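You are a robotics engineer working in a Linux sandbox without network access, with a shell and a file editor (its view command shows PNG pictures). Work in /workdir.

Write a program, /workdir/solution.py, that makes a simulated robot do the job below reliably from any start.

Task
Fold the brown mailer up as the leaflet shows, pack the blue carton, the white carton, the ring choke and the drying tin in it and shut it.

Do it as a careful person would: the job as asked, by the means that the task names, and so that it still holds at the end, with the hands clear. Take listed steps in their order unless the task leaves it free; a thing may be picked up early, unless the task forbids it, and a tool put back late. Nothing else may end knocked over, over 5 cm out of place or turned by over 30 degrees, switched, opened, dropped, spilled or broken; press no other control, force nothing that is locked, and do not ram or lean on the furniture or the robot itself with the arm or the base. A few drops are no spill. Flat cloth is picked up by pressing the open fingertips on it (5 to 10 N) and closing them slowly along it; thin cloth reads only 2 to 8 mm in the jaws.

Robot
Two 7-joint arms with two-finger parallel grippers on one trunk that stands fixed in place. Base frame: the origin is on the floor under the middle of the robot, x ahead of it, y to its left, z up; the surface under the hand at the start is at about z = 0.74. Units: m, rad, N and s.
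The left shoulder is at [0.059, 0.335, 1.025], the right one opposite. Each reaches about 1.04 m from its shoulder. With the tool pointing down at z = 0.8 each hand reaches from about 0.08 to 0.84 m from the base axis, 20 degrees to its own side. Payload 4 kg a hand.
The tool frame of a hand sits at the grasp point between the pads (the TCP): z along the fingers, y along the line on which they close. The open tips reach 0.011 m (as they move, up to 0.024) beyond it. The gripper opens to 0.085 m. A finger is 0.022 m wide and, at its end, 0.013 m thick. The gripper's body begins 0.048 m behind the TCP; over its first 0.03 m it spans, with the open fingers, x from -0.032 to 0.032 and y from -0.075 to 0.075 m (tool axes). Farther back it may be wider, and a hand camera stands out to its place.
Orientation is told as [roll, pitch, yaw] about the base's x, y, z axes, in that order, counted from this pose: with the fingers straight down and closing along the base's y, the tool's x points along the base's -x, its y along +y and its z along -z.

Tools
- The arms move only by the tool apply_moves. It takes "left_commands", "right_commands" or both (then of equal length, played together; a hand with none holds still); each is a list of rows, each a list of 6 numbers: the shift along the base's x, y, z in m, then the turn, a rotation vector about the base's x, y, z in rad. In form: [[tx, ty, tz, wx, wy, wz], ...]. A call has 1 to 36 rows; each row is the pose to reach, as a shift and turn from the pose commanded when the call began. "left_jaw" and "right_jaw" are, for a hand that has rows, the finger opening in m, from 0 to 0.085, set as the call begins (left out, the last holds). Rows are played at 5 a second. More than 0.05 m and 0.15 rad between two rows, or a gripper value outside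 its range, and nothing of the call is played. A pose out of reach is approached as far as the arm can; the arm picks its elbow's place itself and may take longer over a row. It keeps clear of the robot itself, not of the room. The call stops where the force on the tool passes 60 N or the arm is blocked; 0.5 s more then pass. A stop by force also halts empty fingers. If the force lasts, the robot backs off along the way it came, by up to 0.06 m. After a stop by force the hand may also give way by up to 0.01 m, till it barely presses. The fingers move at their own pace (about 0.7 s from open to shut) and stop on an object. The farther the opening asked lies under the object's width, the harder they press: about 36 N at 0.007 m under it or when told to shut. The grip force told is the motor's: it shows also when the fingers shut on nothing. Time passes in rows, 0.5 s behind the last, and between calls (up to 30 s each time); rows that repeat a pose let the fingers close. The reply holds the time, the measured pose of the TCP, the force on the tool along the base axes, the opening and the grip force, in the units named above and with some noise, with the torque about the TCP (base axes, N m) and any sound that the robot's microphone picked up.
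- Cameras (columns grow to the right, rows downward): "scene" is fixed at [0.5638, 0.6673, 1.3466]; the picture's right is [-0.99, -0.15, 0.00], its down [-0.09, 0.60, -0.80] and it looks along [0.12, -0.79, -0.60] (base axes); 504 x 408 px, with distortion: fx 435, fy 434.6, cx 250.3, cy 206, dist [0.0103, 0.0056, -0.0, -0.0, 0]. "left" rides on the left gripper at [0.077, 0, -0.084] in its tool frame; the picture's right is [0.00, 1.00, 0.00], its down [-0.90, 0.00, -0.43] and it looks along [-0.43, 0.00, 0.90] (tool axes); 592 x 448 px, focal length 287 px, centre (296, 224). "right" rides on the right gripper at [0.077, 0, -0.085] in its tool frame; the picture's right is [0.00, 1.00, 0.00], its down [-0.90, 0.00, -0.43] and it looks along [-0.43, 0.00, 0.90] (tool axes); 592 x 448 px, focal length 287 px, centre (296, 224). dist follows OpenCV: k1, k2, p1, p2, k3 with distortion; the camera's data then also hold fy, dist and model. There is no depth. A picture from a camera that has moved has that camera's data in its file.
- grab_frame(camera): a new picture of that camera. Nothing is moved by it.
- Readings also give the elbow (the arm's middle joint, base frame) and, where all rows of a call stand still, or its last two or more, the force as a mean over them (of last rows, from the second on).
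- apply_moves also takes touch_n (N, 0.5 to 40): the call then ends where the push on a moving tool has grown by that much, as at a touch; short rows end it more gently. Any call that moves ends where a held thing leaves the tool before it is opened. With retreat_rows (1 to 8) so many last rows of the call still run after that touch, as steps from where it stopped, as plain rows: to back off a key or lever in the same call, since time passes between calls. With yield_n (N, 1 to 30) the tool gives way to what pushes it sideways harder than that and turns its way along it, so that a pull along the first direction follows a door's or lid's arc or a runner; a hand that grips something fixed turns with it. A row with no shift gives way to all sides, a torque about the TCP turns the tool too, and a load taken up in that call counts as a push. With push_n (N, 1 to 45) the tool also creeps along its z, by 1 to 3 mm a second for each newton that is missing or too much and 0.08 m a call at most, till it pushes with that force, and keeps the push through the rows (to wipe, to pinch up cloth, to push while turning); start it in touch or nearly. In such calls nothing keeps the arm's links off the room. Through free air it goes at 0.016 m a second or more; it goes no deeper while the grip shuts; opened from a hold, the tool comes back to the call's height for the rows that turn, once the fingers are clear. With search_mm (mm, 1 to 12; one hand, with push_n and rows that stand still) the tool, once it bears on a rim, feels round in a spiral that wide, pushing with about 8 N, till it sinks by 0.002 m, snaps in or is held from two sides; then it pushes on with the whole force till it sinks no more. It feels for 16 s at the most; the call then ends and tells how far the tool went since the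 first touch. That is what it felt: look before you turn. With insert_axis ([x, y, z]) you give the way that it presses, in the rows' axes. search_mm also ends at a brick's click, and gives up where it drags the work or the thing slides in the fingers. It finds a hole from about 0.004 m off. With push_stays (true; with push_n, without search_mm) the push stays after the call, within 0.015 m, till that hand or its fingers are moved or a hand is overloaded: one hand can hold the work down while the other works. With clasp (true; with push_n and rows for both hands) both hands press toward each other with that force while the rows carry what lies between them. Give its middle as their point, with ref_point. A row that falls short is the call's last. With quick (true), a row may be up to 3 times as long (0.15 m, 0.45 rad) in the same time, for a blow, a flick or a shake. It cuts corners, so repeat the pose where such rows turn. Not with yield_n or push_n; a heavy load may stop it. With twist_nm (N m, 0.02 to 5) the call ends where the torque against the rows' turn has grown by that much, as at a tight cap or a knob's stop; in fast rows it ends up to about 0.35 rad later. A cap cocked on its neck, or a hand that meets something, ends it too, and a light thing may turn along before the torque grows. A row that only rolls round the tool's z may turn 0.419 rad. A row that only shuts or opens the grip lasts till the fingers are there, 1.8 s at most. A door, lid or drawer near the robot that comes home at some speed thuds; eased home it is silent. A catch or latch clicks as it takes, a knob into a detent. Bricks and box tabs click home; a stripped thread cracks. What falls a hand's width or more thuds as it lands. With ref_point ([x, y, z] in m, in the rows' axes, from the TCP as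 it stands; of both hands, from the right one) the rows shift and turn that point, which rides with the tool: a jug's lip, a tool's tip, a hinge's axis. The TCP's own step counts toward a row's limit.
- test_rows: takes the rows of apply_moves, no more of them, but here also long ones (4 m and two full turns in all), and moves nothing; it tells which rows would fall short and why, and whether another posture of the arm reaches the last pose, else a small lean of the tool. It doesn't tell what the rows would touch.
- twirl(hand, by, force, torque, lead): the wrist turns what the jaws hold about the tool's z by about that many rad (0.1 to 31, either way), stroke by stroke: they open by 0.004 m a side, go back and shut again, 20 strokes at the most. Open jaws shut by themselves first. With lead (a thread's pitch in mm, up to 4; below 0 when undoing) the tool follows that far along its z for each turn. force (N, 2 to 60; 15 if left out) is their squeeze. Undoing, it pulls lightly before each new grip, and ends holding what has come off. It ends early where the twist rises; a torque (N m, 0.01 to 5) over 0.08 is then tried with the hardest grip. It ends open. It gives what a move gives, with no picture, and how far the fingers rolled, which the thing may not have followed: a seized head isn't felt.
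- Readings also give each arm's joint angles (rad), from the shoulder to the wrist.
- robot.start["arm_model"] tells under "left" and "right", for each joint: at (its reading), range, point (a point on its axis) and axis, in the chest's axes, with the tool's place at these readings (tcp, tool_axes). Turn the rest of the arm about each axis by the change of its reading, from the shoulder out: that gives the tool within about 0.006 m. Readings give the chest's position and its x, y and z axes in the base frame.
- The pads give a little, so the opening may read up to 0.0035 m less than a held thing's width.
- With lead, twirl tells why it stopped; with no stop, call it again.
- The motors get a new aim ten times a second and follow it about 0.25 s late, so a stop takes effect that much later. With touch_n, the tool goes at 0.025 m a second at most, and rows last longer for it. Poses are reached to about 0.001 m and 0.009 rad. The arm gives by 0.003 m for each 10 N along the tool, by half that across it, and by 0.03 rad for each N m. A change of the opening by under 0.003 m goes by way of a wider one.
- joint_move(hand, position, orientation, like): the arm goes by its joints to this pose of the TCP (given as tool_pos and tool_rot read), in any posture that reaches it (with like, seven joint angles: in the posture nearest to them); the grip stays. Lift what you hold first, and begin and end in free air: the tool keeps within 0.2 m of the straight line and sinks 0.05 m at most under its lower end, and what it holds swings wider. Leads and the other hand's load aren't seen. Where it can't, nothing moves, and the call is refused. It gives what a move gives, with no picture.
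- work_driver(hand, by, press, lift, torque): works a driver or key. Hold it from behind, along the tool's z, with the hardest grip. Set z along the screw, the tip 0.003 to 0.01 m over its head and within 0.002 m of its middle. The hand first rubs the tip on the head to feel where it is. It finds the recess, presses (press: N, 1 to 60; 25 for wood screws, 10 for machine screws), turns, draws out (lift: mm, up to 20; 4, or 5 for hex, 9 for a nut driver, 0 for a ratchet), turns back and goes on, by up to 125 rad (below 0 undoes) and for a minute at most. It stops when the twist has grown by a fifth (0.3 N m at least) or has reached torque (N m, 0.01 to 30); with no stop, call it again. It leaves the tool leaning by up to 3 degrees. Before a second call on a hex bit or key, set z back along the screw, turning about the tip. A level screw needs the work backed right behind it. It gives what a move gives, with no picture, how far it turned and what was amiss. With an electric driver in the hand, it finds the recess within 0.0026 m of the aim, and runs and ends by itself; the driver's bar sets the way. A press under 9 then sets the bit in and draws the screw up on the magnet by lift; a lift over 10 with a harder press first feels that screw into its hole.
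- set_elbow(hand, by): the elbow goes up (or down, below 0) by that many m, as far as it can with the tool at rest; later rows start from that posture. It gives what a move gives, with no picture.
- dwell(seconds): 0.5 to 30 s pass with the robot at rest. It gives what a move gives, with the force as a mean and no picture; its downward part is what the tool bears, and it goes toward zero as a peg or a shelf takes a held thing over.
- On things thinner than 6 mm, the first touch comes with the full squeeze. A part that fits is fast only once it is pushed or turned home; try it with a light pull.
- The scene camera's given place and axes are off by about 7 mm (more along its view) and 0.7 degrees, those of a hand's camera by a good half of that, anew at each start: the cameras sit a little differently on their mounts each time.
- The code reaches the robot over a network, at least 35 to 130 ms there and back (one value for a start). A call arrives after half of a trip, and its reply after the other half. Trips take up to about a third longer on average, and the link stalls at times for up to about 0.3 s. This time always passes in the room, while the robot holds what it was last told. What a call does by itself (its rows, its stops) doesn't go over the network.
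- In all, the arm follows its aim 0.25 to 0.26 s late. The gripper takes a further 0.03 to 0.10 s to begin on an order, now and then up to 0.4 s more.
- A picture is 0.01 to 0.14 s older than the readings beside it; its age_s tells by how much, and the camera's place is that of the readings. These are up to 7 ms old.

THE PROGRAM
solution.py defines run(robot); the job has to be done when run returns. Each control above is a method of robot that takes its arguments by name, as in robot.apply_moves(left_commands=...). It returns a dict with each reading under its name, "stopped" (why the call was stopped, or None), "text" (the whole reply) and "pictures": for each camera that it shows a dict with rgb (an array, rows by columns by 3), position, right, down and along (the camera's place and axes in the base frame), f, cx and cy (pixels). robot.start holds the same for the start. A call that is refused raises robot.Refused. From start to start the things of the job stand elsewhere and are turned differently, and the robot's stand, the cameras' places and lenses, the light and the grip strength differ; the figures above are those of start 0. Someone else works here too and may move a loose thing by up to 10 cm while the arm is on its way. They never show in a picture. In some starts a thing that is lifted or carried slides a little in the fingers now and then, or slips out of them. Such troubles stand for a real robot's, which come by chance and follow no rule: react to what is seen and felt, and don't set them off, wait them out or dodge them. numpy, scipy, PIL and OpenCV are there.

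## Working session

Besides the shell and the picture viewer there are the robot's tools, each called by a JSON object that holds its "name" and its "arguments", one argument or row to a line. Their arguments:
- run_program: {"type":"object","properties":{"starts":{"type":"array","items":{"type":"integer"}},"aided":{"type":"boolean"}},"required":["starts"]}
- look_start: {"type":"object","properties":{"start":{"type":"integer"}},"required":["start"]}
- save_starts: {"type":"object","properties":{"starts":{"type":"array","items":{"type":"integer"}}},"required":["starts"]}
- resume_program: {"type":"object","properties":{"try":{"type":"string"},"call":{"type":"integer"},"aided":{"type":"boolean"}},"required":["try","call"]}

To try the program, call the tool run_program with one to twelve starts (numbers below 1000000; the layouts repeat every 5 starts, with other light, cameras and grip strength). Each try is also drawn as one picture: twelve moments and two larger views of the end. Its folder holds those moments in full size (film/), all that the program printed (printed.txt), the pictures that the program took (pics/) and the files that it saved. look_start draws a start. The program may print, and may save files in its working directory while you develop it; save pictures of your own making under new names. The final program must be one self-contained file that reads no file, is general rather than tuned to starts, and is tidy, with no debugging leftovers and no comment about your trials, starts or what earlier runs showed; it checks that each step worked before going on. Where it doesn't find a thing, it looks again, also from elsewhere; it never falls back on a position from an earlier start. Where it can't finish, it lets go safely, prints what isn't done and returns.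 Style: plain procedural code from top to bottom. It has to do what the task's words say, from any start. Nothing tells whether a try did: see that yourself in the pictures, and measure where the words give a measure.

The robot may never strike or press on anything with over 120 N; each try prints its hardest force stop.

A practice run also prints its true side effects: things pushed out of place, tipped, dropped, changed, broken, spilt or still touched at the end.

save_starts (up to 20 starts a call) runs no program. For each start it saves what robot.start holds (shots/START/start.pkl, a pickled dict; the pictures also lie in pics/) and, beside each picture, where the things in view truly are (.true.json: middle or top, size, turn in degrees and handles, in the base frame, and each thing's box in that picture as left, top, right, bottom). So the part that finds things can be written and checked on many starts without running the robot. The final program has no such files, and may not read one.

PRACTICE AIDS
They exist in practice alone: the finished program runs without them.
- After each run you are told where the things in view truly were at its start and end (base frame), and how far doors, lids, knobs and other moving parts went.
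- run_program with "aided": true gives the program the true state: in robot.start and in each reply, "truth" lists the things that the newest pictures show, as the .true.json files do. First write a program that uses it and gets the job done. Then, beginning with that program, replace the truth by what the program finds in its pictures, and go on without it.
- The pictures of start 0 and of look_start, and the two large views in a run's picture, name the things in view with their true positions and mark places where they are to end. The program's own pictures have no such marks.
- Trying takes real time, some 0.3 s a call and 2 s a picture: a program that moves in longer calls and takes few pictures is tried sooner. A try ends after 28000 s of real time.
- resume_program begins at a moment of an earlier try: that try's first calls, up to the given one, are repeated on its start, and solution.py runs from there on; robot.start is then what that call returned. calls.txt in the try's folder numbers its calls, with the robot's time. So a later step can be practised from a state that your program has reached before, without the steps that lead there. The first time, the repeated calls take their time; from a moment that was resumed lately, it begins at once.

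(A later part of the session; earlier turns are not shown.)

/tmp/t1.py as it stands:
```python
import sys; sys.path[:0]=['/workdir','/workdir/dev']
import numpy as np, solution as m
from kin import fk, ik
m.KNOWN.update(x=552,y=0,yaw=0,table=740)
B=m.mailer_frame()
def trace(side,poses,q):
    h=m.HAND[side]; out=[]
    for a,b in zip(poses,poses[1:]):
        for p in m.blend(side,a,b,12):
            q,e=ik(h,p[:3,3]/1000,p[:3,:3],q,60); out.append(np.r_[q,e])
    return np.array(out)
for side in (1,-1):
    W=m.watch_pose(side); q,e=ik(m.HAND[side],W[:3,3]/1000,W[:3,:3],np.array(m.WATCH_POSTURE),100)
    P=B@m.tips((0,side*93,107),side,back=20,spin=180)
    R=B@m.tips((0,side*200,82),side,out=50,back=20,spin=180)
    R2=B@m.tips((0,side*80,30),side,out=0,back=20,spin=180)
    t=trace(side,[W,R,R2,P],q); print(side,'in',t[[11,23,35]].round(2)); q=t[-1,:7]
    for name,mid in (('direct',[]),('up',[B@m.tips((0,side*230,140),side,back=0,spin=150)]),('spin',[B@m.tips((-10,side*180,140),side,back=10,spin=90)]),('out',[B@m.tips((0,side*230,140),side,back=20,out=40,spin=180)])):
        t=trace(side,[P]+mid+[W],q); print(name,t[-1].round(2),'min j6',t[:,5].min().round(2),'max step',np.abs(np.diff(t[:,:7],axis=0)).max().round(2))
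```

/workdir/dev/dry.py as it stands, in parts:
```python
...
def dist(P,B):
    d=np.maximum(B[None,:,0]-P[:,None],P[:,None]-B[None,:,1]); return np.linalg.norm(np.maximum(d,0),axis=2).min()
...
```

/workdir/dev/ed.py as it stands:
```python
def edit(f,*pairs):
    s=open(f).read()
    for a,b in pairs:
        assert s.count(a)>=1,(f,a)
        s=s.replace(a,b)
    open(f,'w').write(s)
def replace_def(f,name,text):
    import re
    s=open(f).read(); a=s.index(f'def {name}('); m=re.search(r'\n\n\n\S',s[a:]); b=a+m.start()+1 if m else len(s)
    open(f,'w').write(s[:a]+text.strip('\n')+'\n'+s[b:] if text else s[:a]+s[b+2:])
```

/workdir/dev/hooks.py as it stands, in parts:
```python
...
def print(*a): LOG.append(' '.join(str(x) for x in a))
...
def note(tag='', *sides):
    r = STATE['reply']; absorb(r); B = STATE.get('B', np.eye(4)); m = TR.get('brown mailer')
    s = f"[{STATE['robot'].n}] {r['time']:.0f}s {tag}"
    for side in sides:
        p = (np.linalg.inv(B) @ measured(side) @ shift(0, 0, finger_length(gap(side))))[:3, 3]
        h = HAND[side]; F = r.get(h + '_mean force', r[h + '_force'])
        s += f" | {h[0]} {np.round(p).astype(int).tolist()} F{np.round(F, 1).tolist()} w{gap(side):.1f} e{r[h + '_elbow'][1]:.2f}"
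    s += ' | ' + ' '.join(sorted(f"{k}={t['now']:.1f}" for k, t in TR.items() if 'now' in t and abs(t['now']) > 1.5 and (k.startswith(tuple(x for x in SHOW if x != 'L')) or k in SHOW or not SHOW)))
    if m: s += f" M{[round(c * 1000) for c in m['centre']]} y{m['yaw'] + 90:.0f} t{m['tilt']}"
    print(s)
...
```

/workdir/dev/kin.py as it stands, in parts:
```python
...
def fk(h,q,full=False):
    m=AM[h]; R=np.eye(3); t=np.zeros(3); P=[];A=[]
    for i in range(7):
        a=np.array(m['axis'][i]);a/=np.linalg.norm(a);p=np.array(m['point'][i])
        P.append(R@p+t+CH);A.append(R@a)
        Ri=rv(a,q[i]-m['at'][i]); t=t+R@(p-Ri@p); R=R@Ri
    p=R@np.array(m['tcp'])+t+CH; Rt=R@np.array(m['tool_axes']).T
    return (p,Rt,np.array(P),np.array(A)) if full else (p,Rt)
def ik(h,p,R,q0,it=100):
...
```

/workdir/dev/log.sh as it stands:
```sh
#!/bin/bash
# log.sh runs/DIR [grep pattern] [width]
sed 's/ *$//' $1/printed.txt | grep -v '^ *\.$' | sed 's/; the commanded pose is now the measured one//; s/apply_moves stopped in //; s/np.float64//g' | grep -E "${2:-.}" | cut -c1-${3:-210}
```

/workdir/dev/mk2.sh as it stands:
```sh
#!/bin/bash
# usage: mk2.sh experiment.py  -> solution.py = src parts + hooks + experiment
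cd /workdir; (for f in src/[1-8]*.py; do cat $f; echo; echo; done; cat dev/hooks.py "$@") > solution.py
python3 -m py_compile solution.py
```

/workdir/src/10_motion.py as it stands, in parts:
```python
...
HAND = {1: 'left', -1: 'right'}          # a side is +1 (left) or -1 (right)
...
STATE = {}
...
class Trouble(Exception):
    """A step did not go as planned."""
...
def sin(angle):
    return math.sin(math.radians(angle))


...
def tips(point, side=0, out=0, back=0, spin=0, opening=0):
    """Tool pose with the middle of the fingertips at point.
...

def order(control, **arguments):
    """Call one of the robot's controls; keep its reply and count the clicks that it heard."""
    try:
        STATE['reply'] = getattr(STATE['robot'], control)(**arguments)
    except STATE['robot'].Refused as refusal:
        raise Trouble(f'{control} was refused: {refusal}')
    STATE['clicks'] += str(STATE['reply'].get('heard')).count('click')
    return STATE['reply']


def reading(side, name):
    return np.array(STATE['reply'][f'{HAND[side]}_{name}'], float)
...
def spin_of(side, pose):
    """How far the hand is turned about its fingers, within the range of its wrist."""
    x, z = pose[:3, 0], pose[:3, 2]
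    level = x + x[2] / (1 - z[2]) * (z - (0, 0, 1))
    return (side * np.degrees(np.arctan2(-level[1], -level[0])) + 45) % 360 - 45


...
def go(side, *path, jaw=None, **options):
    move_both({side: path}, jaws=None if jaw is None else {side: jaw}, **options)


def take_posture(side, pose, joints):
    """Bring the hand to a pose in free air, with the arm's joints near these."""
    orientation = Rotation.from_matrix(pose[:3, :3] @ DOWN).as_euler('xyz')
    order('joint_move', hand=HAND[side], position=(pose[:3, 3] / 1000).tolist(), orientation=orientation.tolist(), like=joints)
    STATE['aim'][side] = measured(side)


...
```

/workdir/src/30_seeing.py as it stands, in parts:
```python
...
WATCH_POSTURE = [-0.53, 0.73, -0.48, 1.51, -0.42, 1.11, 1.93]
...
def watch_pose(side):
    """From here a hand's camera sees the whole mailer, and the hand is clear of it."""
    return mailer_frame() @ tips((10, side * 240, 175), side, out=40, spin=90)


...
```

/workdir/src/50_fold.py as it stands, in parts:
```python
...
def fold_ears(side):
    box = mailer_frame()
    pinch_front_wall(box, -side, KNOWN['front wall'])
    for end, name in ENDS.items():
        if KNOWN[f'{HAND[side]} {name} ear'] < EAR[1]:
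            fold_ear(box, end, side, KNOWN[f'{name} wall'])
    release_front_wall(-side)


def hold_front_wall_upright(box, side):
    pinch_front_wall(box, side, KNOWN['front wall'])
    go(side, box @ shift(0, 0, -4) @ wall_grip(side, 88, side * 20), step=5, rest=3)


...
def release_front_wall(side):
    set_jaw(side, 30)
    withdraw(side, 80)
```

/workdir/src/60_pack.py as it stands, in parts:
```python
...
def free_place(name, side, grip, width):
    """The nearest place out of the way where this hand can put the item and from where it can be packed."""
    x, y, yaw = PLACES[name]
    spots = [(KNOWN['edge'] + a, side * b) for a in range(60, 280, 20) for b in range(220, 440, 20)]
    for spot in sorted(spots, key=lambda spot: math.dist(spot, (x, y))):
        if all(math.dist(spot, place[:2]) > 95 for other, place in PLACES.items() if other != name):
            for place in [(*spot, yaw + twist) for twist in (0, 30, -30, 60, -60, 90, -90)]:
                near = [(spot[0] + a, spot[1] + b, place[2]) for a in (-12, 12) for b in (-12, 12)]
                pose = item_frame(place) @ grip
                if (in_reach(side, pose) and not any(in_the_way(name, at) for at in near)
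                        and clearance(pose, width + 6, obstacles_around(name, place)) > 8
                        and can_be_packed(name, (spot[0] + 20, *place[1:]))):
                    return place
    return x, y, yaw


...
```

```bash
cd /workdir; for k in 1 2; do dev/log.sh runs/038_start$k 'limit|reach|joint_move|STEP|borne' 170 | head -40; echo; done; cat >> /tmp/t1.py <<'E'
print()
for side in (1,-1):
    h=m.HAND[side]
    W=m.watch_pose(side); q0,e=ik(h,W[:3,3]/1000,W[:3,:3],np.array(m.WATCH_POSTURE),100)
    P=B@m.tips((0,side*93,107),side,back=20,spin=180)
    R=B@m.tips((0,side*200,82),side,out=50,back=20,spin=180)
    R2=B@m.tips((0,side*80,30),side,out=0,back=20,spin=180)
    q=trace(side,[W,R,R2,P],q0)[-1,:7]
    for mid in ([B@m.tips((0,side*200,110),side,back=20,out=50,spin=180)],[B@m.tips((0,side*200,140),side,back=20,out=55,spin=180),B@m.tips((10,side*240,175),side,back=0,out=55,spin=180)]):
        t=trace(side,[P]+mid+[W],q); print(t[-1].round(2),'min j6',t[:,5].min().round(2),'max step',np.abs(np.diff(t[:,:7],axis=0)).max().round(2))
    q=trace(side,[P,B@m.tips((0,side*240,175),side,back=20,spin=180)],q)[-1,:7]
    print([ (1000*fk(h,q+(q0-q)*a)[0]).round().tolist() for a in np.linspace(0,1,6)])
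E
python3 /tmp/t1.py | tail -7
```

```text
   !126 set_elbow  right hand out of reach, approached as far as the arm can: row 1
   !153 set_elbow  right hand out of reach, approached as far as the arm can: row 1
[168] 346s borne | l [5, 87, 72] F[-0.2, 0.4, 4.5] w84.7 e0.58 | BW=65.3 FW=73.6 LBE=77.8 LFE=83.3 M[553, 1, 742] y0 t0
   !176 set_elbow  right hand out of reach, approached as far as the arm can: row 1
   !238 apply_moves  left hand out of reach, approached as far as the arm can: row 9 (row 9: joint 7 at its end (1 is at the shoulder); short by 0.004 m and 0.035 rad)
   !238 limit left 7

   !51 limit left 7
   !107 set_elbow  right hand out of reach, approached as far as the arm can: row 1
   !134 set_elbow  right hand out of reach, approached as far as the arm can: row 1
[151] 327s borne | l [3, 87, 72] F[-0.3, 0.6, 5.6] w85.0 e0.58 | BW=67.6 FW=73.2 LBE=80.5 LFE=83.7 RWT=3.8 M[549, 8, 741] y0 t0
   !160 set_elbow  right hand out of reach, approached as far as the arm can: row 1
   !182 apply_moves  right hand out of reach, approached as far as the arm can: row 10 (row 10: joint 7 at its end (1 is at the shoulder); short by 0.013 m and 0.122 rad)
   !182 limit right 7
   !224 apply_moves  left hand out of reach, approached as far as the arm can: row 10 (row 10: joint 7 at its end (1 is at the shoulder); short by 0.015 m and 0.14 rad)
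   !224 limit left 7


[-0.46  1.83 -2.66  1.92 -1.65 -2.04  3.05  0.13] min j6 -2.04 max step 0.56
[-0.46  1.83 -2.66  1.92 -1.65 -2.04  3.05  0.13] min j6 -2.04 max step 0.38
[[544.0, 240.0, 938.0], [678.0, 237.0, 993.0], [739.0, 209.0, 1043.0], [729.0, 180.0, 1048.0], [663.0, 186.0, 1001.0], [562.0, 255.0, 933.0]]
[-0.46  1.83 -2.66  1.92 -1.65 -2.04  3.05  0.13] min j6 -2.04 max step 0.56
[-0.46  1.83 -2.66  1.92 -1.65 -2.04  3.05  0.13] min j6 -2.04 max step 0.38
[[544.0, -240.0, 938.0], [678.0, -237.0, 993.0], [739.0, -209.0, 1043.0], [729.0, -180.0, 1048.0], [663.0, -186.0, 1001.0], [562.0, -255.0, 933.0]]
```

```bash
cd /workdir; python3 - <<'E'
import sys; sys.path.insert(0,'dev')
from ed import *
edit('src/60_pack.py',("""    for spot in sorted(spots, key=lambda spot: math.dist(spot, (x, y))):
""","""    yaws = [yaw + twist for twist in (0, 30, -30, 60, -60, 90, -90)]
    if 'carton' in name:        # best turned as it is going to lie in the box
        yaws.sort(key=lambda angle: abs(sin(angle - side * 25)))
    for spot in sorted(spots, key=lambda spot: math.dist(spot, (x, y))):
"""),("[(*spot, yaw + twist) for twist in (0, 30, -30, 60, -60, 90, -90)]","[(*spot, angle) for angle in yaws]"))
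edit('src/50_fold.py',("""    else:
        release_front_wall(-side)


def release""","""    else:
        release_front_wall(-side)
    go(side, box @ tips((0, side * 240, 175), side, back=20, spin=180))
    take_posture(side, watch_pose(side), WATCH_POSTURE)


def release"""))
E
cat > dev/log.sh <<'E'
#!/bin/bash
# log.sh runs/DIR [grep pattern] [width]
f=$(find $1 -name log.txt | head -1); [ -z "$f" ] && f=$1/printed.txt
sed 's/ *$//' $f | grep -v '^ *\.$' | sed 's/; the commanded pose is now the measured one//; s/apply_moves stopped in //; s/np.float64//g' | grep -E "${2:-.}" | cut -c1-${3:-210}
E
dev/mk2.sh dev/x10.py; (OMP_NUM_THREADS=1 python3 -W ignore dev/dry.py 1 > /tmp/d1 &  OMP_NUM_THREADS=1 python3 -W ignore dev/dry.py 2 > /tmp/d2; wait); grep -hE 'picked|down|reach|limit|calls|Try' /tmp/d1 /tmp/d2 | cut -c1-150
```

```text
   picked white carton 14 [765. 187. 767.]
   down 284 [739. 245. 763.]
   picked ring choke 15 [559. 285. 770.]
   down 15 [560. 340. 766.]
call 34 {'right limit': 7} ['fold_back_wall:663']
call 39 {'right limit': 7} ['fold_back_wall:669']
call 45 {'right limit': 7} ['fold_back_wall:681']
   picked blue carton 110 [ 583. -358.  771.]
   down 0 [551. -25. 770.]
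   picked white carton 14 [735. 239. 771.]
   down 0 [551.  25. 770.]
   picked ring choke 15 [557. 339. 770.]
   down 0 [531.   0. 769.]
   picked drying tin 15 [ 785. -293.  770.]
   down 0 [571.   0. 769.]
calls 295 time 654
call 22 {'left limit': 7} ['fold_back_wall:676']
   !22 limit left 7
   picked blue carton 85 [ 609. -314.  771.]
   down 0 [551. -25. 770.]
   picked white carton 122 [652. 285. 771.]
   down 0 [551.  25. 770.]
   picked ring choke 30 [724. 215. 770.]
   down 0 [531.   0. 769.]
   picked drying tin 15 [ 723. -296.  770.]
   down 0 [571.   0. 769.]
calls 276 time 607
```

```bash
cd /workdir; python3 - <<'E'
import sys; sys.path.insert(0,'dev')
from ed import *
edit('src/60_pack.py',("""    yaws = [yaw + twist for twist in (0, 30, -30, 60, -60, 90, -90)]
""","""    spin = spin_of(side, STATE['aim'][side])
    yaws = [yaw + side * twist for twist in (0, 30, -30, 60, -60, 90, -90) if -15 < spin + twist < 314]
"""))
E
dev/mk2.sh dev/x10.py; (OMP_NUM_THREADS=1 python3 -W ignore dev/dry.py 1 > /tmp/d1 &  OMP_NUM_THREADS=1 python3 -W ignore dev/dry.py 3 > /tmp/d2; wait); grep -hE 'picked|down|reach|calls|Try' /tmp/d1 /tmp/d2 | cut -c1-150
```

```text
   picked white carton 14 [765. 187. 767.]
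   down 14 [735. 239. 763.]
   picked ring choke 15 [559. 285. 770.]
   down 15 [560. 340. 766.]
   picked blue carton 110 [ 583. -358.  771.]
   down 0 [551. -25. 770.]
   picked white carton 284 [739. 245. 771.]
   down 0 [551.  25. 770.]
   picked ring choke 15 [557. 339. 770.]
   down 0 [531.   0. 769.]
   picked drying tin 15 [ 785. -293.  770.]
   down 0 [571.   0. 769.]
calls 294 time 649
   picked blue carton -12 [ 524. -219.  768.]
   down 78 [ 540. -340.  764.]
   picked blue carton -12 [ 535. -341.  771.]
   down 0 [551. -25. 770.]
   picked white carton 122 [829. 258. 768.]
   down 212 [730. 234. 764.]
   picked white carton 32 [736. 237. 771.]
   down 0 [551.  25. 770.]
   picked ring choke 15 [609. 369. 770.]
   down 0 [531.   0. 769.]
   picked drying tin 15 [ 764. -229.  770.]
   down 0 [571.   0. 769.]
calls 292 time 646
```

{"name": "run_program", "arguments": {
  "starts": [20,21,22,23,24],
  "aided": true
}}

```text
start 20: the program ran to its end; ended at 5 s after 5 calls; force stops 0; side effects: none; picture: runs/039_start20/film.png
truly, at the start (base frame, m): brown mailer middle [0.61, -0.042, 0.741], turned -94.0 degrees; blue carton middle [0.639, -0.344, 0.751], turned -59.0 degrees; brown mailer inside top [0.614, -0.042, 0.743], turned -94.0 degrees; white carton middle [0.701, 0.284, 0.751], turned -94.0 degrees; ring choke middle [0.54, 0.217, 0.75], turned -106.0 degrees; drying tin middle [0.724, -0.274, 0.75], turned -81.0 degrees; brown mailer right front ear middle [0.514, -0.156, 0.741], turned to -0.0 degrees (shut 90.0, open 0.0); brown mailer right wall top middle [0.598, -0.201, 0.741], turned to 0.0 degrees (shut 90.0, open 0.0); brown mailer right inner wall middle [0.596, -0.233, 0.741], turned to 0.0 degrees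 (shut 90.0, open 0.0); brown mailer right outer wall middle [0.6, -0.169, 0.741], turned to -0.0 degrees (shut 90.0, open 0.0); brown mailer front wall middle [0.522, -0.035, 0.741], turned to 0.0 degrees (shut 90.0, open 0.0); brown mailer right back ear middle [0.687, -0.169, 0.741], turned to 0.0 degrees (shut 90.0, open 0.0); brown mailer left front ear middle [0.532, 0.085, 0.741], turned to -0.0 degrees (shut 90.0, open 0.0); brown mailer back wall middle [0.698, -0.048, 0.741], turned to -0.0 degrees (shut 90.0, open 0.0); brown mailer left inner wall middle [0.624, 0.149, 0.741], turned to 0.0 degrees (shut 90.0, open 0.0); brown mailer left wall top middle [0.621, 0.118, 0.741], turned to 0.0 degrees (shut 90.0, open 0.0)
truly, at the end (base frame, m): brown mailer middle [0.61, -0.042, 0.741], turned -94.0 degrees; blue carton middle [0.639, -0.344, 0.751], turned -59.0 degrees; brown mailer inside top [0.614, -0.042, 0.743], turned -94.0 degrees; white carton middle [0.701, 0.284, 0.751], turned -94.0 degrees; ring choke middle [0.54, 0.217, 0.75], turned -106.0 degrees; drying tin middle [0.724, -0.274, 0.75], turned -81.0 degrees; brown mailer right inner wall middle [0.596, -0.233, 0.741], turned to 0.0 degrees (shut 90.0, open 0.0); brown mailer right wall top middle [0.598, -0.201, 0.741], turned to 0.0 degrees (shut 90.0, open 0.0); brown mailer right front ear middle [0.514, -0.156, 0.741], turned to -0.0 degrees (shut 90.0, open 0.0); brown mailer right outer wall middle [0.6, -0.169, 0.741], turned to -0.0 degrees (shut 90.0, open 0.0); brown mailer left inner wall middle [0.624, 0.149, 0.741], turned to 0.0 degrees (shut 90.0, open 0.0); brown mailer left wall top middle [0.621, 0.118, 0.741], turned to 0.0 degrees (shut 90.0, open 0.0); brown mailer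 right back ear middle [0.687, -0.169, 0.741], turned to 0.0 degrees (shut 90.0, open 0.0); brown mailer left front ear middle [0.532, 0.085, 0.741], turned to -0.0 degrees (shut 90.0, open 0.0); brown mailer left outer wall middle [0.619, 0.085, 0.741], turned to -0.0 degrees (shut 90.0, open 0.0); brown mailer front wall middle [0.522, -0.035, 0.741], turned to 0.0 degrees (shut 90.0, open 0.0)
truly, parts that move: brown mailer right front ear turns from 90 (shut) to 0 (open) degrees: -0 at the start, -0 to -0 on the way, -0 at the end; brown mailer right wall top turns from 90 (shut) to 0 (open) degrees: 0 at the start, 0 to 0 on the way, 0 at the end; brown mailer right inner wall turns from 90 (shut) to 0 (open) degrees: 0 at the start, 0 to 0 on the way, 0 at the end; brown mailer right outer wall turns from 90 (shut) to 0 (open) degrees: -0 at the start, -0 to -0 on the way, -0 at the end; brown mailer front wall turns from 90 (shut) to 0 (open) degrees: 0 at the start, 0 to 0 on the way, 0 at the end; brown mailer right back ear turns from 90 (shut) to 0 (open) degrees: 0 at the start, 0 to 0 on the way, 0 at the end; brown mailer left front ear turns from 90 (shut) to 0 (open) degrees: -0 at the start, -0 to -0 on the way, -0 at the end; brown mailer back wall turns from 90 (shut) to 0 (open) degrees: -0 at the start, -0 to -0 on the way, -0 at the end

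start 21: the program ran to its end; ended at 6 s after 5 calls; force stops 0; side effects: none; picture: runs/039_start21/film.png
truly, at the start (base frame, m): brown mailer middle [0.608, -0.044, 0.741], turned -81.0 degrees; blue carton middle [0.581, -0.362, 0.751], turned -110.0 degrees; brown mailer inside top [0.612, -0.043, 0.743], turned -81.0 degrees; white carton middle [0.77, 0.188, 0.751], turned -76.0 degrees; ring choke middle [0.559, 0.285, 0.75], turned -83.0 degrees; drying tin middle [0.793, -0.295, 0.75], turned -68.0 degrees; brown mailer left front ear middle [0.502, 0.061, 0.741], turned to -0.0 degrees (shut 90.0, open 0.0); brown mailer left inner wall middle [0.576, 0.145, 0.741], turned to 0.0 degrees (shut 90.0, open 0.0); brown mailer left wall top middle [0.582, 0.114, 0.741], turned to 0.0 degrees (shut 90.0, open 0.0); brown mailer left outer wall middle [0.587, 0.082, 0.741], turned to -0.0 degrees (shut 90.0, open 0.0); brown mailer right front ear middle [0.542, -0.178, 0.741], turned to -0.0 degrees (shut 90.0, open 0.0); brown mailer front wall middle [0.521, -0.058, 0.741], turned to 0.0 degrees (shut 90.0, open 0.0); brown mailer right wall top middle [0.634, -0.202, 0.741], turned to 0.0 degrees (shut 90.0, open 0.0); brown mailer right inner wall middle [0.639, -0.233, 0.741], turned to 0.0 degrees (shut 90.0, open 0.0); brown mailer right outer wall middle [0.629, -0.17, 0.741], turned to -0.0 degrees (shut 90.0, open 0.0); brown mailer left back ear middle [0.673, 0.09, 0.741], turned to 0.0 degrees (shut 90.0, open 0.0)
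truly, at the end (base frame, m): brown mailer middle [0.608, -0.044, 0.741], turned -81.0 degrees; blue carton middle [0.581, -0.362, 0.751], turned -110.0 degrees; brown mailer inside top [0.612, -0.043, 0.743], turned -81.0 degrees; white carton middle [0.77, 0.188, 0.751], turned -76.0 degrees; ring choke middle [0.559, 0.285, 0.75], turned -83.0 degrees; drying tin middle [0.793, -0.295, 0.75], turned -68.0 degrees; brown mailer right front ear middle [0.542, -0.178, 0.741], turned to -0.0 degrees (shut 90.0, open 0.0); brown mailer right inner wall middle [0.639, -0.233, 0.741], turned to 0.0 degrees (shut 90.0, open 0.0); brown mailer right wall top middle [0.634, -0.202, 0.741], turned to 0.0 degrees (shut 90.0, open 0.0); brown mailer left inner wall middle [0.576, 0.145, 0.741], turned to 0.0 degrees (shut 90.0, open 0.0); brown mailer right outer wall middle [0.629, -0.17, 0.741], turned to -0.0 degrees (shut 90.0, open 0.0); brown mailer left wall top middle [0.582, 0.114, 0.741], turned to 0.0 degrees (shut 90.0, open 0.0); brown mailer left outer wall middle [0.587, 0.082, 0.741], turned to -0.0 degrees (shut 90.0, open 0.0); brown mailer left front ear middle [0.502, 0.061, 0.741], turned to -0.0 degrees (shut 90.0, open 0.0); brown mailer front wall middle [0.521, -0.058, 0.741], turned to 0.0 degrees (shut 90.0, open 0.0); brown mailer right back ear middle [0.713, -0.149, 0.741], turned to 0.0 degrees (shut 90.0, open 0.0)
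truly, parts that move: brown mailer left front ear turns from 90 (shut) to 0 (open) degrees: -0 at the start, -0 to -0 on the way, -0 at the end; brown mailer left inner wall turns from 90 (shut) to 0 (open) degrees: 0 at the start, 0 to 0 on the way, 0 at the end; brown mailer left wall top turns from 90 (shut) to 0 (open) degrees: 0 at the start, 0 to 0 on the way, 0 at the end; brown mailer left outer wall turns from 90 (shut) to 0 (open) degrees: -0 at the start, -0 to -0 on the way, -0 at the end; brown mailer right front ear turns from 90 (shut) to 0 (open) degrees: -0 at the start, -0 to -0 on the way, -0 at the end; brown mailer front wall turns from 90 (shut) to 0 (open) degrees: 0 at the start, 0 to 0 on the way, 0 at the end; brown mailer right wall top turns from 90 (shut) to 0 (open) degrees: 0 at the start, 0 to 0 on the way, 0 at the end; brown mailer right inner wall turns from 90 (shut) to 0 (open) degrees: 0 at the start, 0 to 0 on the way, 0 at the end

start 22: the program ran to its end; ended at 5 s after 5 calls; force stops 0; side effects: none; picture: runs/039_start22/film.png
truly, at the start (base frame, m): brown mailer middle [0.602, 0.003, 0.741], turned -96.0 degrees; blue carton middle [0.609, -0.319, 0.751], turned -85.0 degrees; brown mailer inside top [0.606, 0.002, 0.743], turned -96.0 degrees; white carton middle [0.649, 0.289, 0.751], turned -58.0 degrees; ring choke middle [0.727, 0.217, 0.75], turned -57.0 degrees; drying tin middle [0.731, -0.298, 0.75], turned -84.0 degrees; brown mailer right inner wall middle [0.581, -0.188, 0.741], turned to 0.0 degrees (shut 90.0, open 0.0); brown mailer right wall top middle [0.585, -0.156, 0.741], turned to 0.0 degrees (shut 90.0, open 0.0); brown mailer right front ear middle [0.503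, -0.108, 0.741], turned to -0.0 degrees (shut 90.0, open 0.0); brown mailer left front ear middle [0.529, 0.133, 0.741], turned to -0.0 degrees (shut 90.0, open 0.0); brown mailer right outer wall middle [0.588, -0.124, 0.741], turned to -0.0 degrees (shut 90.0, open 0.0); brown mailer front wall middle [0.515, 0.012, 0.741], turned to 0.0 degrees (shut 90.0, open 0.0); brown mailer left outer wall middle [0.616, 0.13, 0.741], turned to -0.0 degrees (shut 90.0, open 0.0); brown mailer left wall top middle [0.62, 0.162, 0.741], turned to 0.0 degrees (shut 90.0, open 0.0); brown mailer right back ear middle [0.675, -0.127, 0.741], turned to 0.0 degrees (shut 90.0, open 0.0); brown mailer left inner wall middle [0.623, 0.193, 0.741], turned to 0.0 degrees (shut 90.0, open 0.0)
truly, at the end (base frame, m): brown mailer middle [0.602, 0.003, 0.741], turned -96.0 degrees; blue carton middle [0.609, -0.319, 0.751], turned -85.0 degrees; brown mailer inside top [0.606, 0.002, 0.743], turned -96.0 degrees; white carton middle [0.649, 0.289, 0.751], turned -58.0 degrees; ring choke middle [0.727, 0.217, 0.75], turned -57.0 degrees; drying tin middle [0.731, -0.298, 0.75], turned -84.0 degrees; brown mailer right inner wall middle [0.581, -0.188, 0.741], turned to 0.0 degrees (shut 90.0, open 0.0); brown mailer left inner wall middle [0.623, 0.193, 0.741], turned to 0.0 degrees (shut 90.0, open 0.0); brown mailer right wall top middle [0.585, -0.156, 0.741], turned to 0.0 degrees (shut 90.0, open 0.0); brown mailer left wall top middle [0.62, 0.162, 0.741], turned to 0.0 degrees (shut 90.0, open 0.0); brown mailer left front ear middle [0.529, 0.133, 0.741], turned to -0.0 degrees (shut 90.0, open 0.0); brown mailer right outer wall middle [0.588, -0.124, 0.741], turned to -0.0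 degrees (shut 90.0, open 0.0); brown mailer left outer wall middle [0.616, 0.13, 0.741], turned to -0.0 degrees (shut 90.0, open 0.0); brown mailer right front ear middle [0.503, -0.108, 0.741], turned to -0.0 degrees (shut 90.0, open 0.0); brown mailer right back ear middle [0.675, -0.127, 0.741], turned to 0.0 degrees (shut 90.0, open 0.0); brown mailer left back ear middle [0.702, 0.114, 0.741], turned to 0.0 degrees (shut 90.0, open 0.0)
truly, parts that move: brown mailer right inner wall turns from 90 (shut) to 0 (open) degrees: 0 at the start, 0 to 0 on the way, 0 at the end; brown mailer right wall top turns from 90 (shut) to 0 (open) degrees: 0 at the start, 0 to 0 on the way, 0 at the end; brown mailer right front ear turns from 90 (shut) to 0 (open) degrees: -0 at the start, -0 to -0 on the way, -0 at the end; brown mailer left front ear turns from 90 (shut) to 0 (open) degrees: -0 at the start, -0 to -0 on the way, -0 at the end; brown mailer right outer wall turns from 90 (shut) to 0 (open) degrees: -0 at the start, -0 to -0 on the way, -0 at the end; brown mailer front wall turns from 90 (shut) to 0 (open) degrees: 0 at the start, 0 to 0 on the way, 0 at the end; brown mailer left outer wall turns from 90 (shut) to 0 (open) degrees: -0 at the start, -0 to -0 on the way, -0 at the end; brown mailer left wall top turns from 90 (shut) to 0 (open) degrees: 0 at the start, 0 to 0 on the way, 0 at the end

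start 23: the program ran to its end; ended at 5 s after 5 calls; force stops 0; side effects: none; picture: runs/039_start23/film.png
truly, at the start (base frame, m): brown mailer middle [0.608, 0.032, 0.741], turned -82.0 degrees; blue carton middle [0.524, -0.219, 0.751], turned -78.0 degrees; brown mailer inside top [0.612, 0.033, 0.743], turned -82.0 degrees; white carton middle [0.835, 0.248, 0.751], turned -58.0 degrees; ring choke middle [0.612, 0.37, 0.75], turned -106.0 degrees; drying tin middle [0.772, -0.231, 0.75], turned -69.0 degrees; brown mailer left front ear middle [0.505, 0.14, 0.741], turned to -0.0 degrees (shut 90.0, open 0.0); brown mailer left inner wall middle [0.582, 0.222, 0.741], turned to 0.0 degrees (shut 90.0, open 0.0); brown mailer left wall top middle [0.586, 0.191, 0.741], turned to 0.0 degrees (shut 90.0, open 0.0); brown mailer right front ear middle [0.538, -0.099, 0.741], turned to -0.0 degrees (shut 90.0, open 0.0); brown mailer left outer wall middle [0.59, 0.159, 0.741], turned to -0.0 degrees (shut 90.0, open 0.0); brown mailer right inner wall middle [0.634, -0.158, 0.741], turned to 0.0 degrees (shut 90.0, open 0.0); brown mailer right wall top middle [0.629, -0.126, 0.741], turned to 0.0 degrees (shut 90.0, open 0.0); brown mailer right outer wall middle [0.625, -0.094, 0.741], turned to -0.0 degrees (shut 90.0, open 0.0); brown mailer left back ear middle [0.677, 0.164, 0.741], turned to 0.0 degrees (shut 90.0, open 0.0); brown mailer front wall middle [0.521, 0.02, 0.741], turned to 0.0 degrees (shut 90.0, open 0.0)
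truly, at the end (base frame, m): brown mailer middle [0.608, 0.032, 0.741], turned -82.0 degrees; blue carton middle [0.524, -0.219, 0.751], turned -78.0 degrees; brown mailer inside top [0.612, 0.033, 0.743], turned -82.0 degrees; white carton middle [0.835, 0.248, 0.751], turned -58.0 degrees; ring choke middle [0.612, 0.37, 0.75], turned -106.0 degrees; drying tin middle [0.772, -0.231, 0.75], turned -69.0 degrees; brown mailer left inner wall middle [0.582, 0.222, 0.741], turned to 0.0 degrees (shut 90.0, open 0.0); brown mailer left wall top middle [0.586, 0.191, 0.741], turned to 0.0 degrees (shut 90.0, open 0.0); brown mailer left outer wall middle [0.59, 0.159, 0.741], turned to -0.0 degrees (shut 90.0, open 0.0); brown mailer left front ear middle [0.505, 0.14, 0.741], turned to -0.0 degrees (shut 90.0, open 0.0); brown mailer right inner wall middle [0.634, -0.158, 0.741], turned to 0.0 degrees (shut 90.0, open 0.0); brown mailer right wall top middle [0.629, -0.126, 0.741], turned to 0.0 degrees (shut 90.0, open 0.0); brown mailer right front ear middle [0.538, -0.099, 0.741], turned to -0.0 degrees (shut 90.0, open 0.0); brown mailer left back ear middle [0.677, 0.164, 0.741], turned to 0.0 degrees (shut 90.0, open 0.0); brown mailer right outer wall middle [0.625, -0.094, 0.741], turned to -0.0 degrees (shut 90.0, open 0.0); brown mailer front wall middle [0.521, 0.02, 0.741], turned to 0.0 degrees (shut 90.0, open 0.0)
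truly, parts that move: brown mailer left front ear turns from 90 (shut) to 0 (open) degrees: -0 at the start, -0 to -0 on the way, -0 at the end; brown mailer left inner wall turns from 90 (shut) to 0 (open) degrees: 0 at the start, 0 to 0 on the way, 0 at the end; brown mailer left wall top turns from 90 (shut) to 0 (open) degrees: 0 at the start, 0 to 0 on the way, 0 at the end; brown mailer right front ear turns from 90 (shut) to 0 (open) degrees: -0 at the start, -0 to -0 on the way, -0 at the end; brown mailer left outer wall turns from 90 (shut) to 0 (open) degrees: -0 at the start, -0 to -0 on the way, -0 at the end; brown mailer right inner wall turns from 90 (shut) to 0 (open) degrees: 0 at the start, 0 to 0 on the way, 0 at the end; brown mailer right wall top turns from 90 (shut) to 0 (open) degrees: 0 at the start, 0 to 0 on the way, 0 at the end; brown mailer right outer wall turns from 90 (shut) to 0 (open) degrees: -0 at the start, -0 to -0 on the way, -0 at the end

start 24: the program ran to its end; ended at 5 s after 5 calls; force stops 0; side effects: none; picture: runs/039_start24/film.png
truly, at the start (base frame, m): brown mailer middle [0.623, -0.051, 0.741], turned -75.0 degrees; blue carton middle [0.657, -0.328, 0.751], turned -86.0 degrees; brown mailer inside top [0.627, -0.05, 0.743], turned -75.0 degrees; white carton middle [0.665, 0.294, 0.751], turned -85.0 degrees; ring choke middle [0.595, 0.332, 0.75], turned -82.0 degrees; drying tin middle [0.754, -0.322, 0.75], turned -123.0 degrees; brown mailer left inner wall middle [0.572, 0.134, 0.741], turned to 0.0 degrees (shut 90.0, open 0.0); brown mailer left wall top middle [0.58, 0.103, 0.741], turned to 0.0 degrees (shut 90.0, open 0.0); brown mailer right front ear middle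 [0.572, -0.191, 0.741], turned to -0.0 degrees (shut 90.0, open 0.0); brown mailer left outer wall middle [0.589, 0.072, 0.741], turned to -0.0 degrees (shut 90.0, open 0.0); brown mailer left front ear middle [0.507, 0.043, 0.741], turned to -0.0 degrees (shut 90.0, open 0.0); brown mailer left back ear middle [0.674, 0.089, 0.741], turned to 0.0 degrees (shut 90.0, open 0.0); brown mailer front wall middle [0.538, -0.074, 0.741], turned to 0.0 degrees (shut 90.0, open 0.0); brown mailer right outer wall middle [0.657, -0.174, 0.741], turned to -0.0 degrees (shut 90.0, open 0.0); brown mailer right wall top middle [0.666, -0.205, 0.741], turned to 0.0 degrees (shut 90.0, open 0.0); brown mailer right inner wall middle [0.674, -0.235, 0.741], turned to 0.0 degrees (shut 90.0, open 0.0)
truly, at the end (base frame, m): brown mailer middle [0.623, -0.051, 0.741], turned -75.0 degrees; blue carton middle [0.657, -0.328, 0.751], turned -86.0 degrees; brown mailer inside top [0.627, -0.05, 0.743], turned -75.0 degrees; white carton middle [0.665, 0.294, 0.751], turned -85.0 degrees; ring choke middle [0.595, 0.332, 0.75], turned -82.0 degrees; drying tin middle [0.754, -0.322, 0.75], turned -123.0 degrees; brown mailer right front ear middle [0.572, -0.191, 0.741], turned to -0.0 degrees (shut 90.0, open 0.0); brown mailer right inner wall middle [0.674, -0.235, 0.741], turned to 0.0 degrees (shut 90.0, open 0.0); brown mailer left inner wall middle [0.572, 0.134, 0.741], turned to 0.0 degrees (shut 90.0, open 0.0); brown mailer right wall top middle [0.666, -0.205, 0.741], turned to 0.0 degrees (shut 90.0, open 0.0); brown mailer right outer wall middle [0.657, -0.174, 0.741], turned to -0.0 degrees (shut 90.0, open 0.0); brown mailer left wall top middle [0.58, 0.103, 0.741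], turned to 0.0 degrees (shut 90.0, open 0.0); brown mailer front wall middle [0.538, -0.074, 0.741], turned to 0.0 degrees (shut 90.0, open 0.0); brown mailer left outer wall middle [0.589, 0.072, 0.741], turned to -0.0 degrees (shut 90.0, open 0.0); brown mailer left back ear middle [0.674, 0.089, 0.741], turned to 0.0 degrees (shut 90.0, open 0.0); brown mailer left front ear middle [0.507, 0.043, 0.741], turned to -0.0 degrees (shut 90.0, open 0.0)
truly, parts that move: brown mailer left inner wall turns from 90 (shut) to 0 (open) degrees: 0 at the start, 0 to 0 on the way, 0 at the end; brown mailer left wall top turns from 90 (shut) to 0 (open) degrees: 0 at the start, 0 to 0 on the way, 0 at the end; brown mailer right front ear turns from 90 (shut) to 0 (open) degrees: -0 at the start, -0 to -0 on the way, -0 at the end; brown mailer left outer wall turns from 90 (shut) to 0 (open) degrees: -0 at the start, -0 to -0 on the way, -0 at the end; brown mailer left front ear turns from 90 (shut) to 0 (open) degrees: -0 at the start, -0 to -0 on the way, -0 at the end; brown mailer left back ear turns from 90 (shut) to 0 (open) degrees: 0 at the start, 0 to 0 on the way, 0 at the end; brown mailer front wall turns from 90 (shut) to 0 (open) degrees: 0 at the start, 0 to 0 on the way, 0 at the end; brown mailer right outer wall turns from 90 (shut) to 0 (open) degrees: -0 at the start, -0 to -0 on the way, -0 at the end
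```

```bash
cd /workdir; find runs/039_start20 -type f | head -20; dev/log.sh runs/039_start20 . 300; cat runs/039_start20/printed.txt | head; cat runs/039_start20/calls.txt
```

```text
runs/039_start20/log.txt
runs/039_start20/film/04_5s.png
runs/039_start20/film/05_5s.png
runs/039_start20/film/03_5s.png
runs/039_start20/film/01_0s.png
runs/039_start20/film/08_5s.png
runs/039_start20/film/10_5s.png
runs/039_start20/film/02_0s.png
runs/039_start20/film/07_5s.png
runs/039_start20/film/00_0s.png
runs/039_start20/film/06_5s.png
runs/039_start20/film/11_5s.png
runs/039_start20/film/09_5s.png
runs/039_start20/calls.txt
runs/039_start20/solution.py
runs/039_start20/printed.txt
runs/039_start20/pics/005_right.png
runs/039_start20/pics/000_scene.png
runs/039_start20/pics/000_left.json
runs/039_start20/pics/000_left.png
run(robot)
                     ~~~~^^^^^^^
  File "solution.py", line 1281, in run
    action()
    ~~~~~~^^
  File "solution.py", line 1377, in survey
    _survey(); print('SURVEY', {k: round(float(KNOWN[k]), 1) for k in ('x', 'y', 'yaw', 'table', 'edge')})
    ~~~~~~~^^
  File "solution.py", line 1210, in survey
    views += views_from(watch_pose, WATCH_POSTURE)
             ~~~~~~~~~~^^^^^^^^^^^^^^^^^^^^^^^^^^^
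  File "solution.py", line 404, in views_from
    why = move({side: [pose_of(side)] for side in HAND}, jaws=jaw and dict.fromkeys(HAND, jaw), rest=2)
  File "solution.py", line 166, in move
    if -1 in rows and reading(-1, 'elbow')[1] < -0.52:
                      ~~~~~~~^^^^^^^^^^^^^
  File "solution.py", line 103, in reading
    return np.array(STATE['reply'][f'{HAND[side]}_{name}'], float)
                    ~~~~~~~~~~~~~~^^^^^^^^^^^^^^^^^^^^^^^^
KeyError: 'right_elbow'

1 1.8 s joint_move
2 3.5 s joint_move
3 4.8 s apply_moves
4 4.9 s grab_frame
5 5.1 s grab_frame
```

```bash
cd /workdir; python3 - <<'E'
import sys; sys.path.insert(0,'dev')
from ed import *
replace_def('src/10_motion.py','order','''
def order(control, **arguments):
    """Call one of the robot's controls; keep its readings and count the clicks that it heard."""
    try:
        reply = getattr(STATE['robot'], control)(**arguments)
    except STATE['robot'].Refused as refusal:
        raise Trouble(f'{control} was refused: {refusal}')
    STATE['reply'] = {**STATE['reply'], **reply}
    STATE['clicks'] += str(reply.get('heard')).count('click')
    return reply
''')
edit('dev/hooks.py',("F = r.get(h + '_mean force', r[h + '_force'])","F = r[h + '_force']"))
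E
dev/mk2.sh dev/x10.py
```

```text
(no output)
```

{"name": "run_program", "arguments": {
  "starts": [20],
  "aided": true
}}

```text
start 20: the program ran to its end; ended at 498 s after 224 calls; force stops 0; side effects: none; picture: runs/040_start20/film.png
truly, at the start (base frame, m): brown mailer middle [0.61, -0.042, 0.741], turned -94.0 degrees; blue carton middle [0.639, -0.344, 0.751], turned -59.0 degrees; brown mailer inside top [0.614, -0.042, 0.743], turned -94.0 degrees; white carton middle [0.701, 0.284, 0.751], turned -94.0 degrees; ring choke middle [0.54, 0.217, 0.75], turned -106.0 degrees; drying tin middle [0.724, -0.274, 0.75], turned -81.0 degrees; brown mailer right front ear middle [0.514, -0.156, 0.741], turned to -0.0 degrees (shut 90.0, open 0.0); brown mailer right wall top middle [0.598, -0.201, 0.741], turned to 0.0 degrees (shut 90.0, open 0.0); brown mailer right inner wall middle [0.596, -0.233, 0.741], turned to 0.0 degrees (shut 90.0, open 0.0); brown mailer right outer wall middle [0.6, -0.169, 0.741], turned to -0.0 degrees (shut 90.0, open 0.0); brown mailer front wall middle [0.522, -0.035, 0.741], turned to 0.0 degrees (shut 90.0, open 0.0); brown mailer right back ear middle [0.687, -0.169, 0.741], turned to 0.0 degrees (shut 90.0, open 0.0); brown mailer left front ear middle [0.532, 0.085, 0.741], turned to -0.0 degrees (shut 90.0, open 0.0); brown mailer back wall middle [0.698, -0.048, 0.741], turned to -0.0 degrees (shut 90.0, open 0.0); brown mailer left inner wall middle [0.624, 0.149, 0.741], turned to 0.0 degrees (shut 90.0, open 0.0); brown mailer left wall top middle [0.621, 0.118, 0.741], turned to 0.0 degrees (shut 90.0, open 0.0)
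truly, at the end (base frame, m): brown mailer middle [0.308, -0.259, 0.091], turned -127.0 degrees; blue carton middle [0.639, -0.344, 0.751], turned -59.0 degrees; brown mailer inside top [0.305, -0.257, 0.094], turned -127.0 degrees; white carton middle [0.701, 0.284, 0.751], turned -94.0 degrees; ring choke middle [0.538, 0.34, 0.75], turned -106.0 degrees; drying tin middle [0.724, -0.274, 0.75], turned -81.0 degrees
truly, parts that move: brown mailer right front ear turns from 90 (shut) to 0 (open) degrees: -0 at the start, -0 to 145.9 on the way, 88.8 at the end; brown mailer right wall top turns from 90 (shut) to 0 (open) degrees: 0 at the start, -11.7 to 59.8 on the way, 27.1 at the end; brown mailer right inner wall turns from 90 (shut) to 0 (open) degrees: 0 at the start, 0 to 132.4 on the way, 107.7 at the end; brown mailer right outer wall turns from 90 (shut) to 0 (open) degrees: -0 at the start, -0 to 91.6 on the way, 86.2 at the end; brown mailer front wall turns from 90 (shut) to 0 (open) degrees: 0 at the start, -3.4 to 122.4 on the way, 82.2 at the end; brown mailer right back ear turns from 90 (shut) to 0 (open) degrees: 0 at the start, -1.2 to 148.2 on the way, 88.8 at the end; brown mailer left front ear turns from 90 (shut) to 0 (open) degrees: -0 at the start, -0 to 146.8 on the way, 66.7 at the end; brown mailer back wall turns from 90 (shut) to 0 (open) degrees: -0 at the start, -0.7 to 136.3 on the way, 82.2 at the end
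solution.py:476: RuntimeWarning: All-NaN slice encountered
  profile = np.nanmedian(np.where(lines < 0.4, lines, np.nan), axis=0)
solution.py:420: RuntimeWarning: Mean of empty slice
  return np.nan_to_num(np.nanmean(np.concatenate(errors)), nan=1)
Trying to lock the right wall: the right hand found nothing to press on.
Trying to lock the right wall: the mailer cannot be made out.
Trying to lock the right wall: joint_move was refused: it found no way there; nothing moved.
Trying to lock the right wall: joint_move was refused: it found no way there; nothing moved.
Trying to lock the right wall: joint_move was refused: it found no way there; nothing moved.
Not done: lock the right wall, raise the left wall, lock the left wall, pack the blue carton, pack the white c
```

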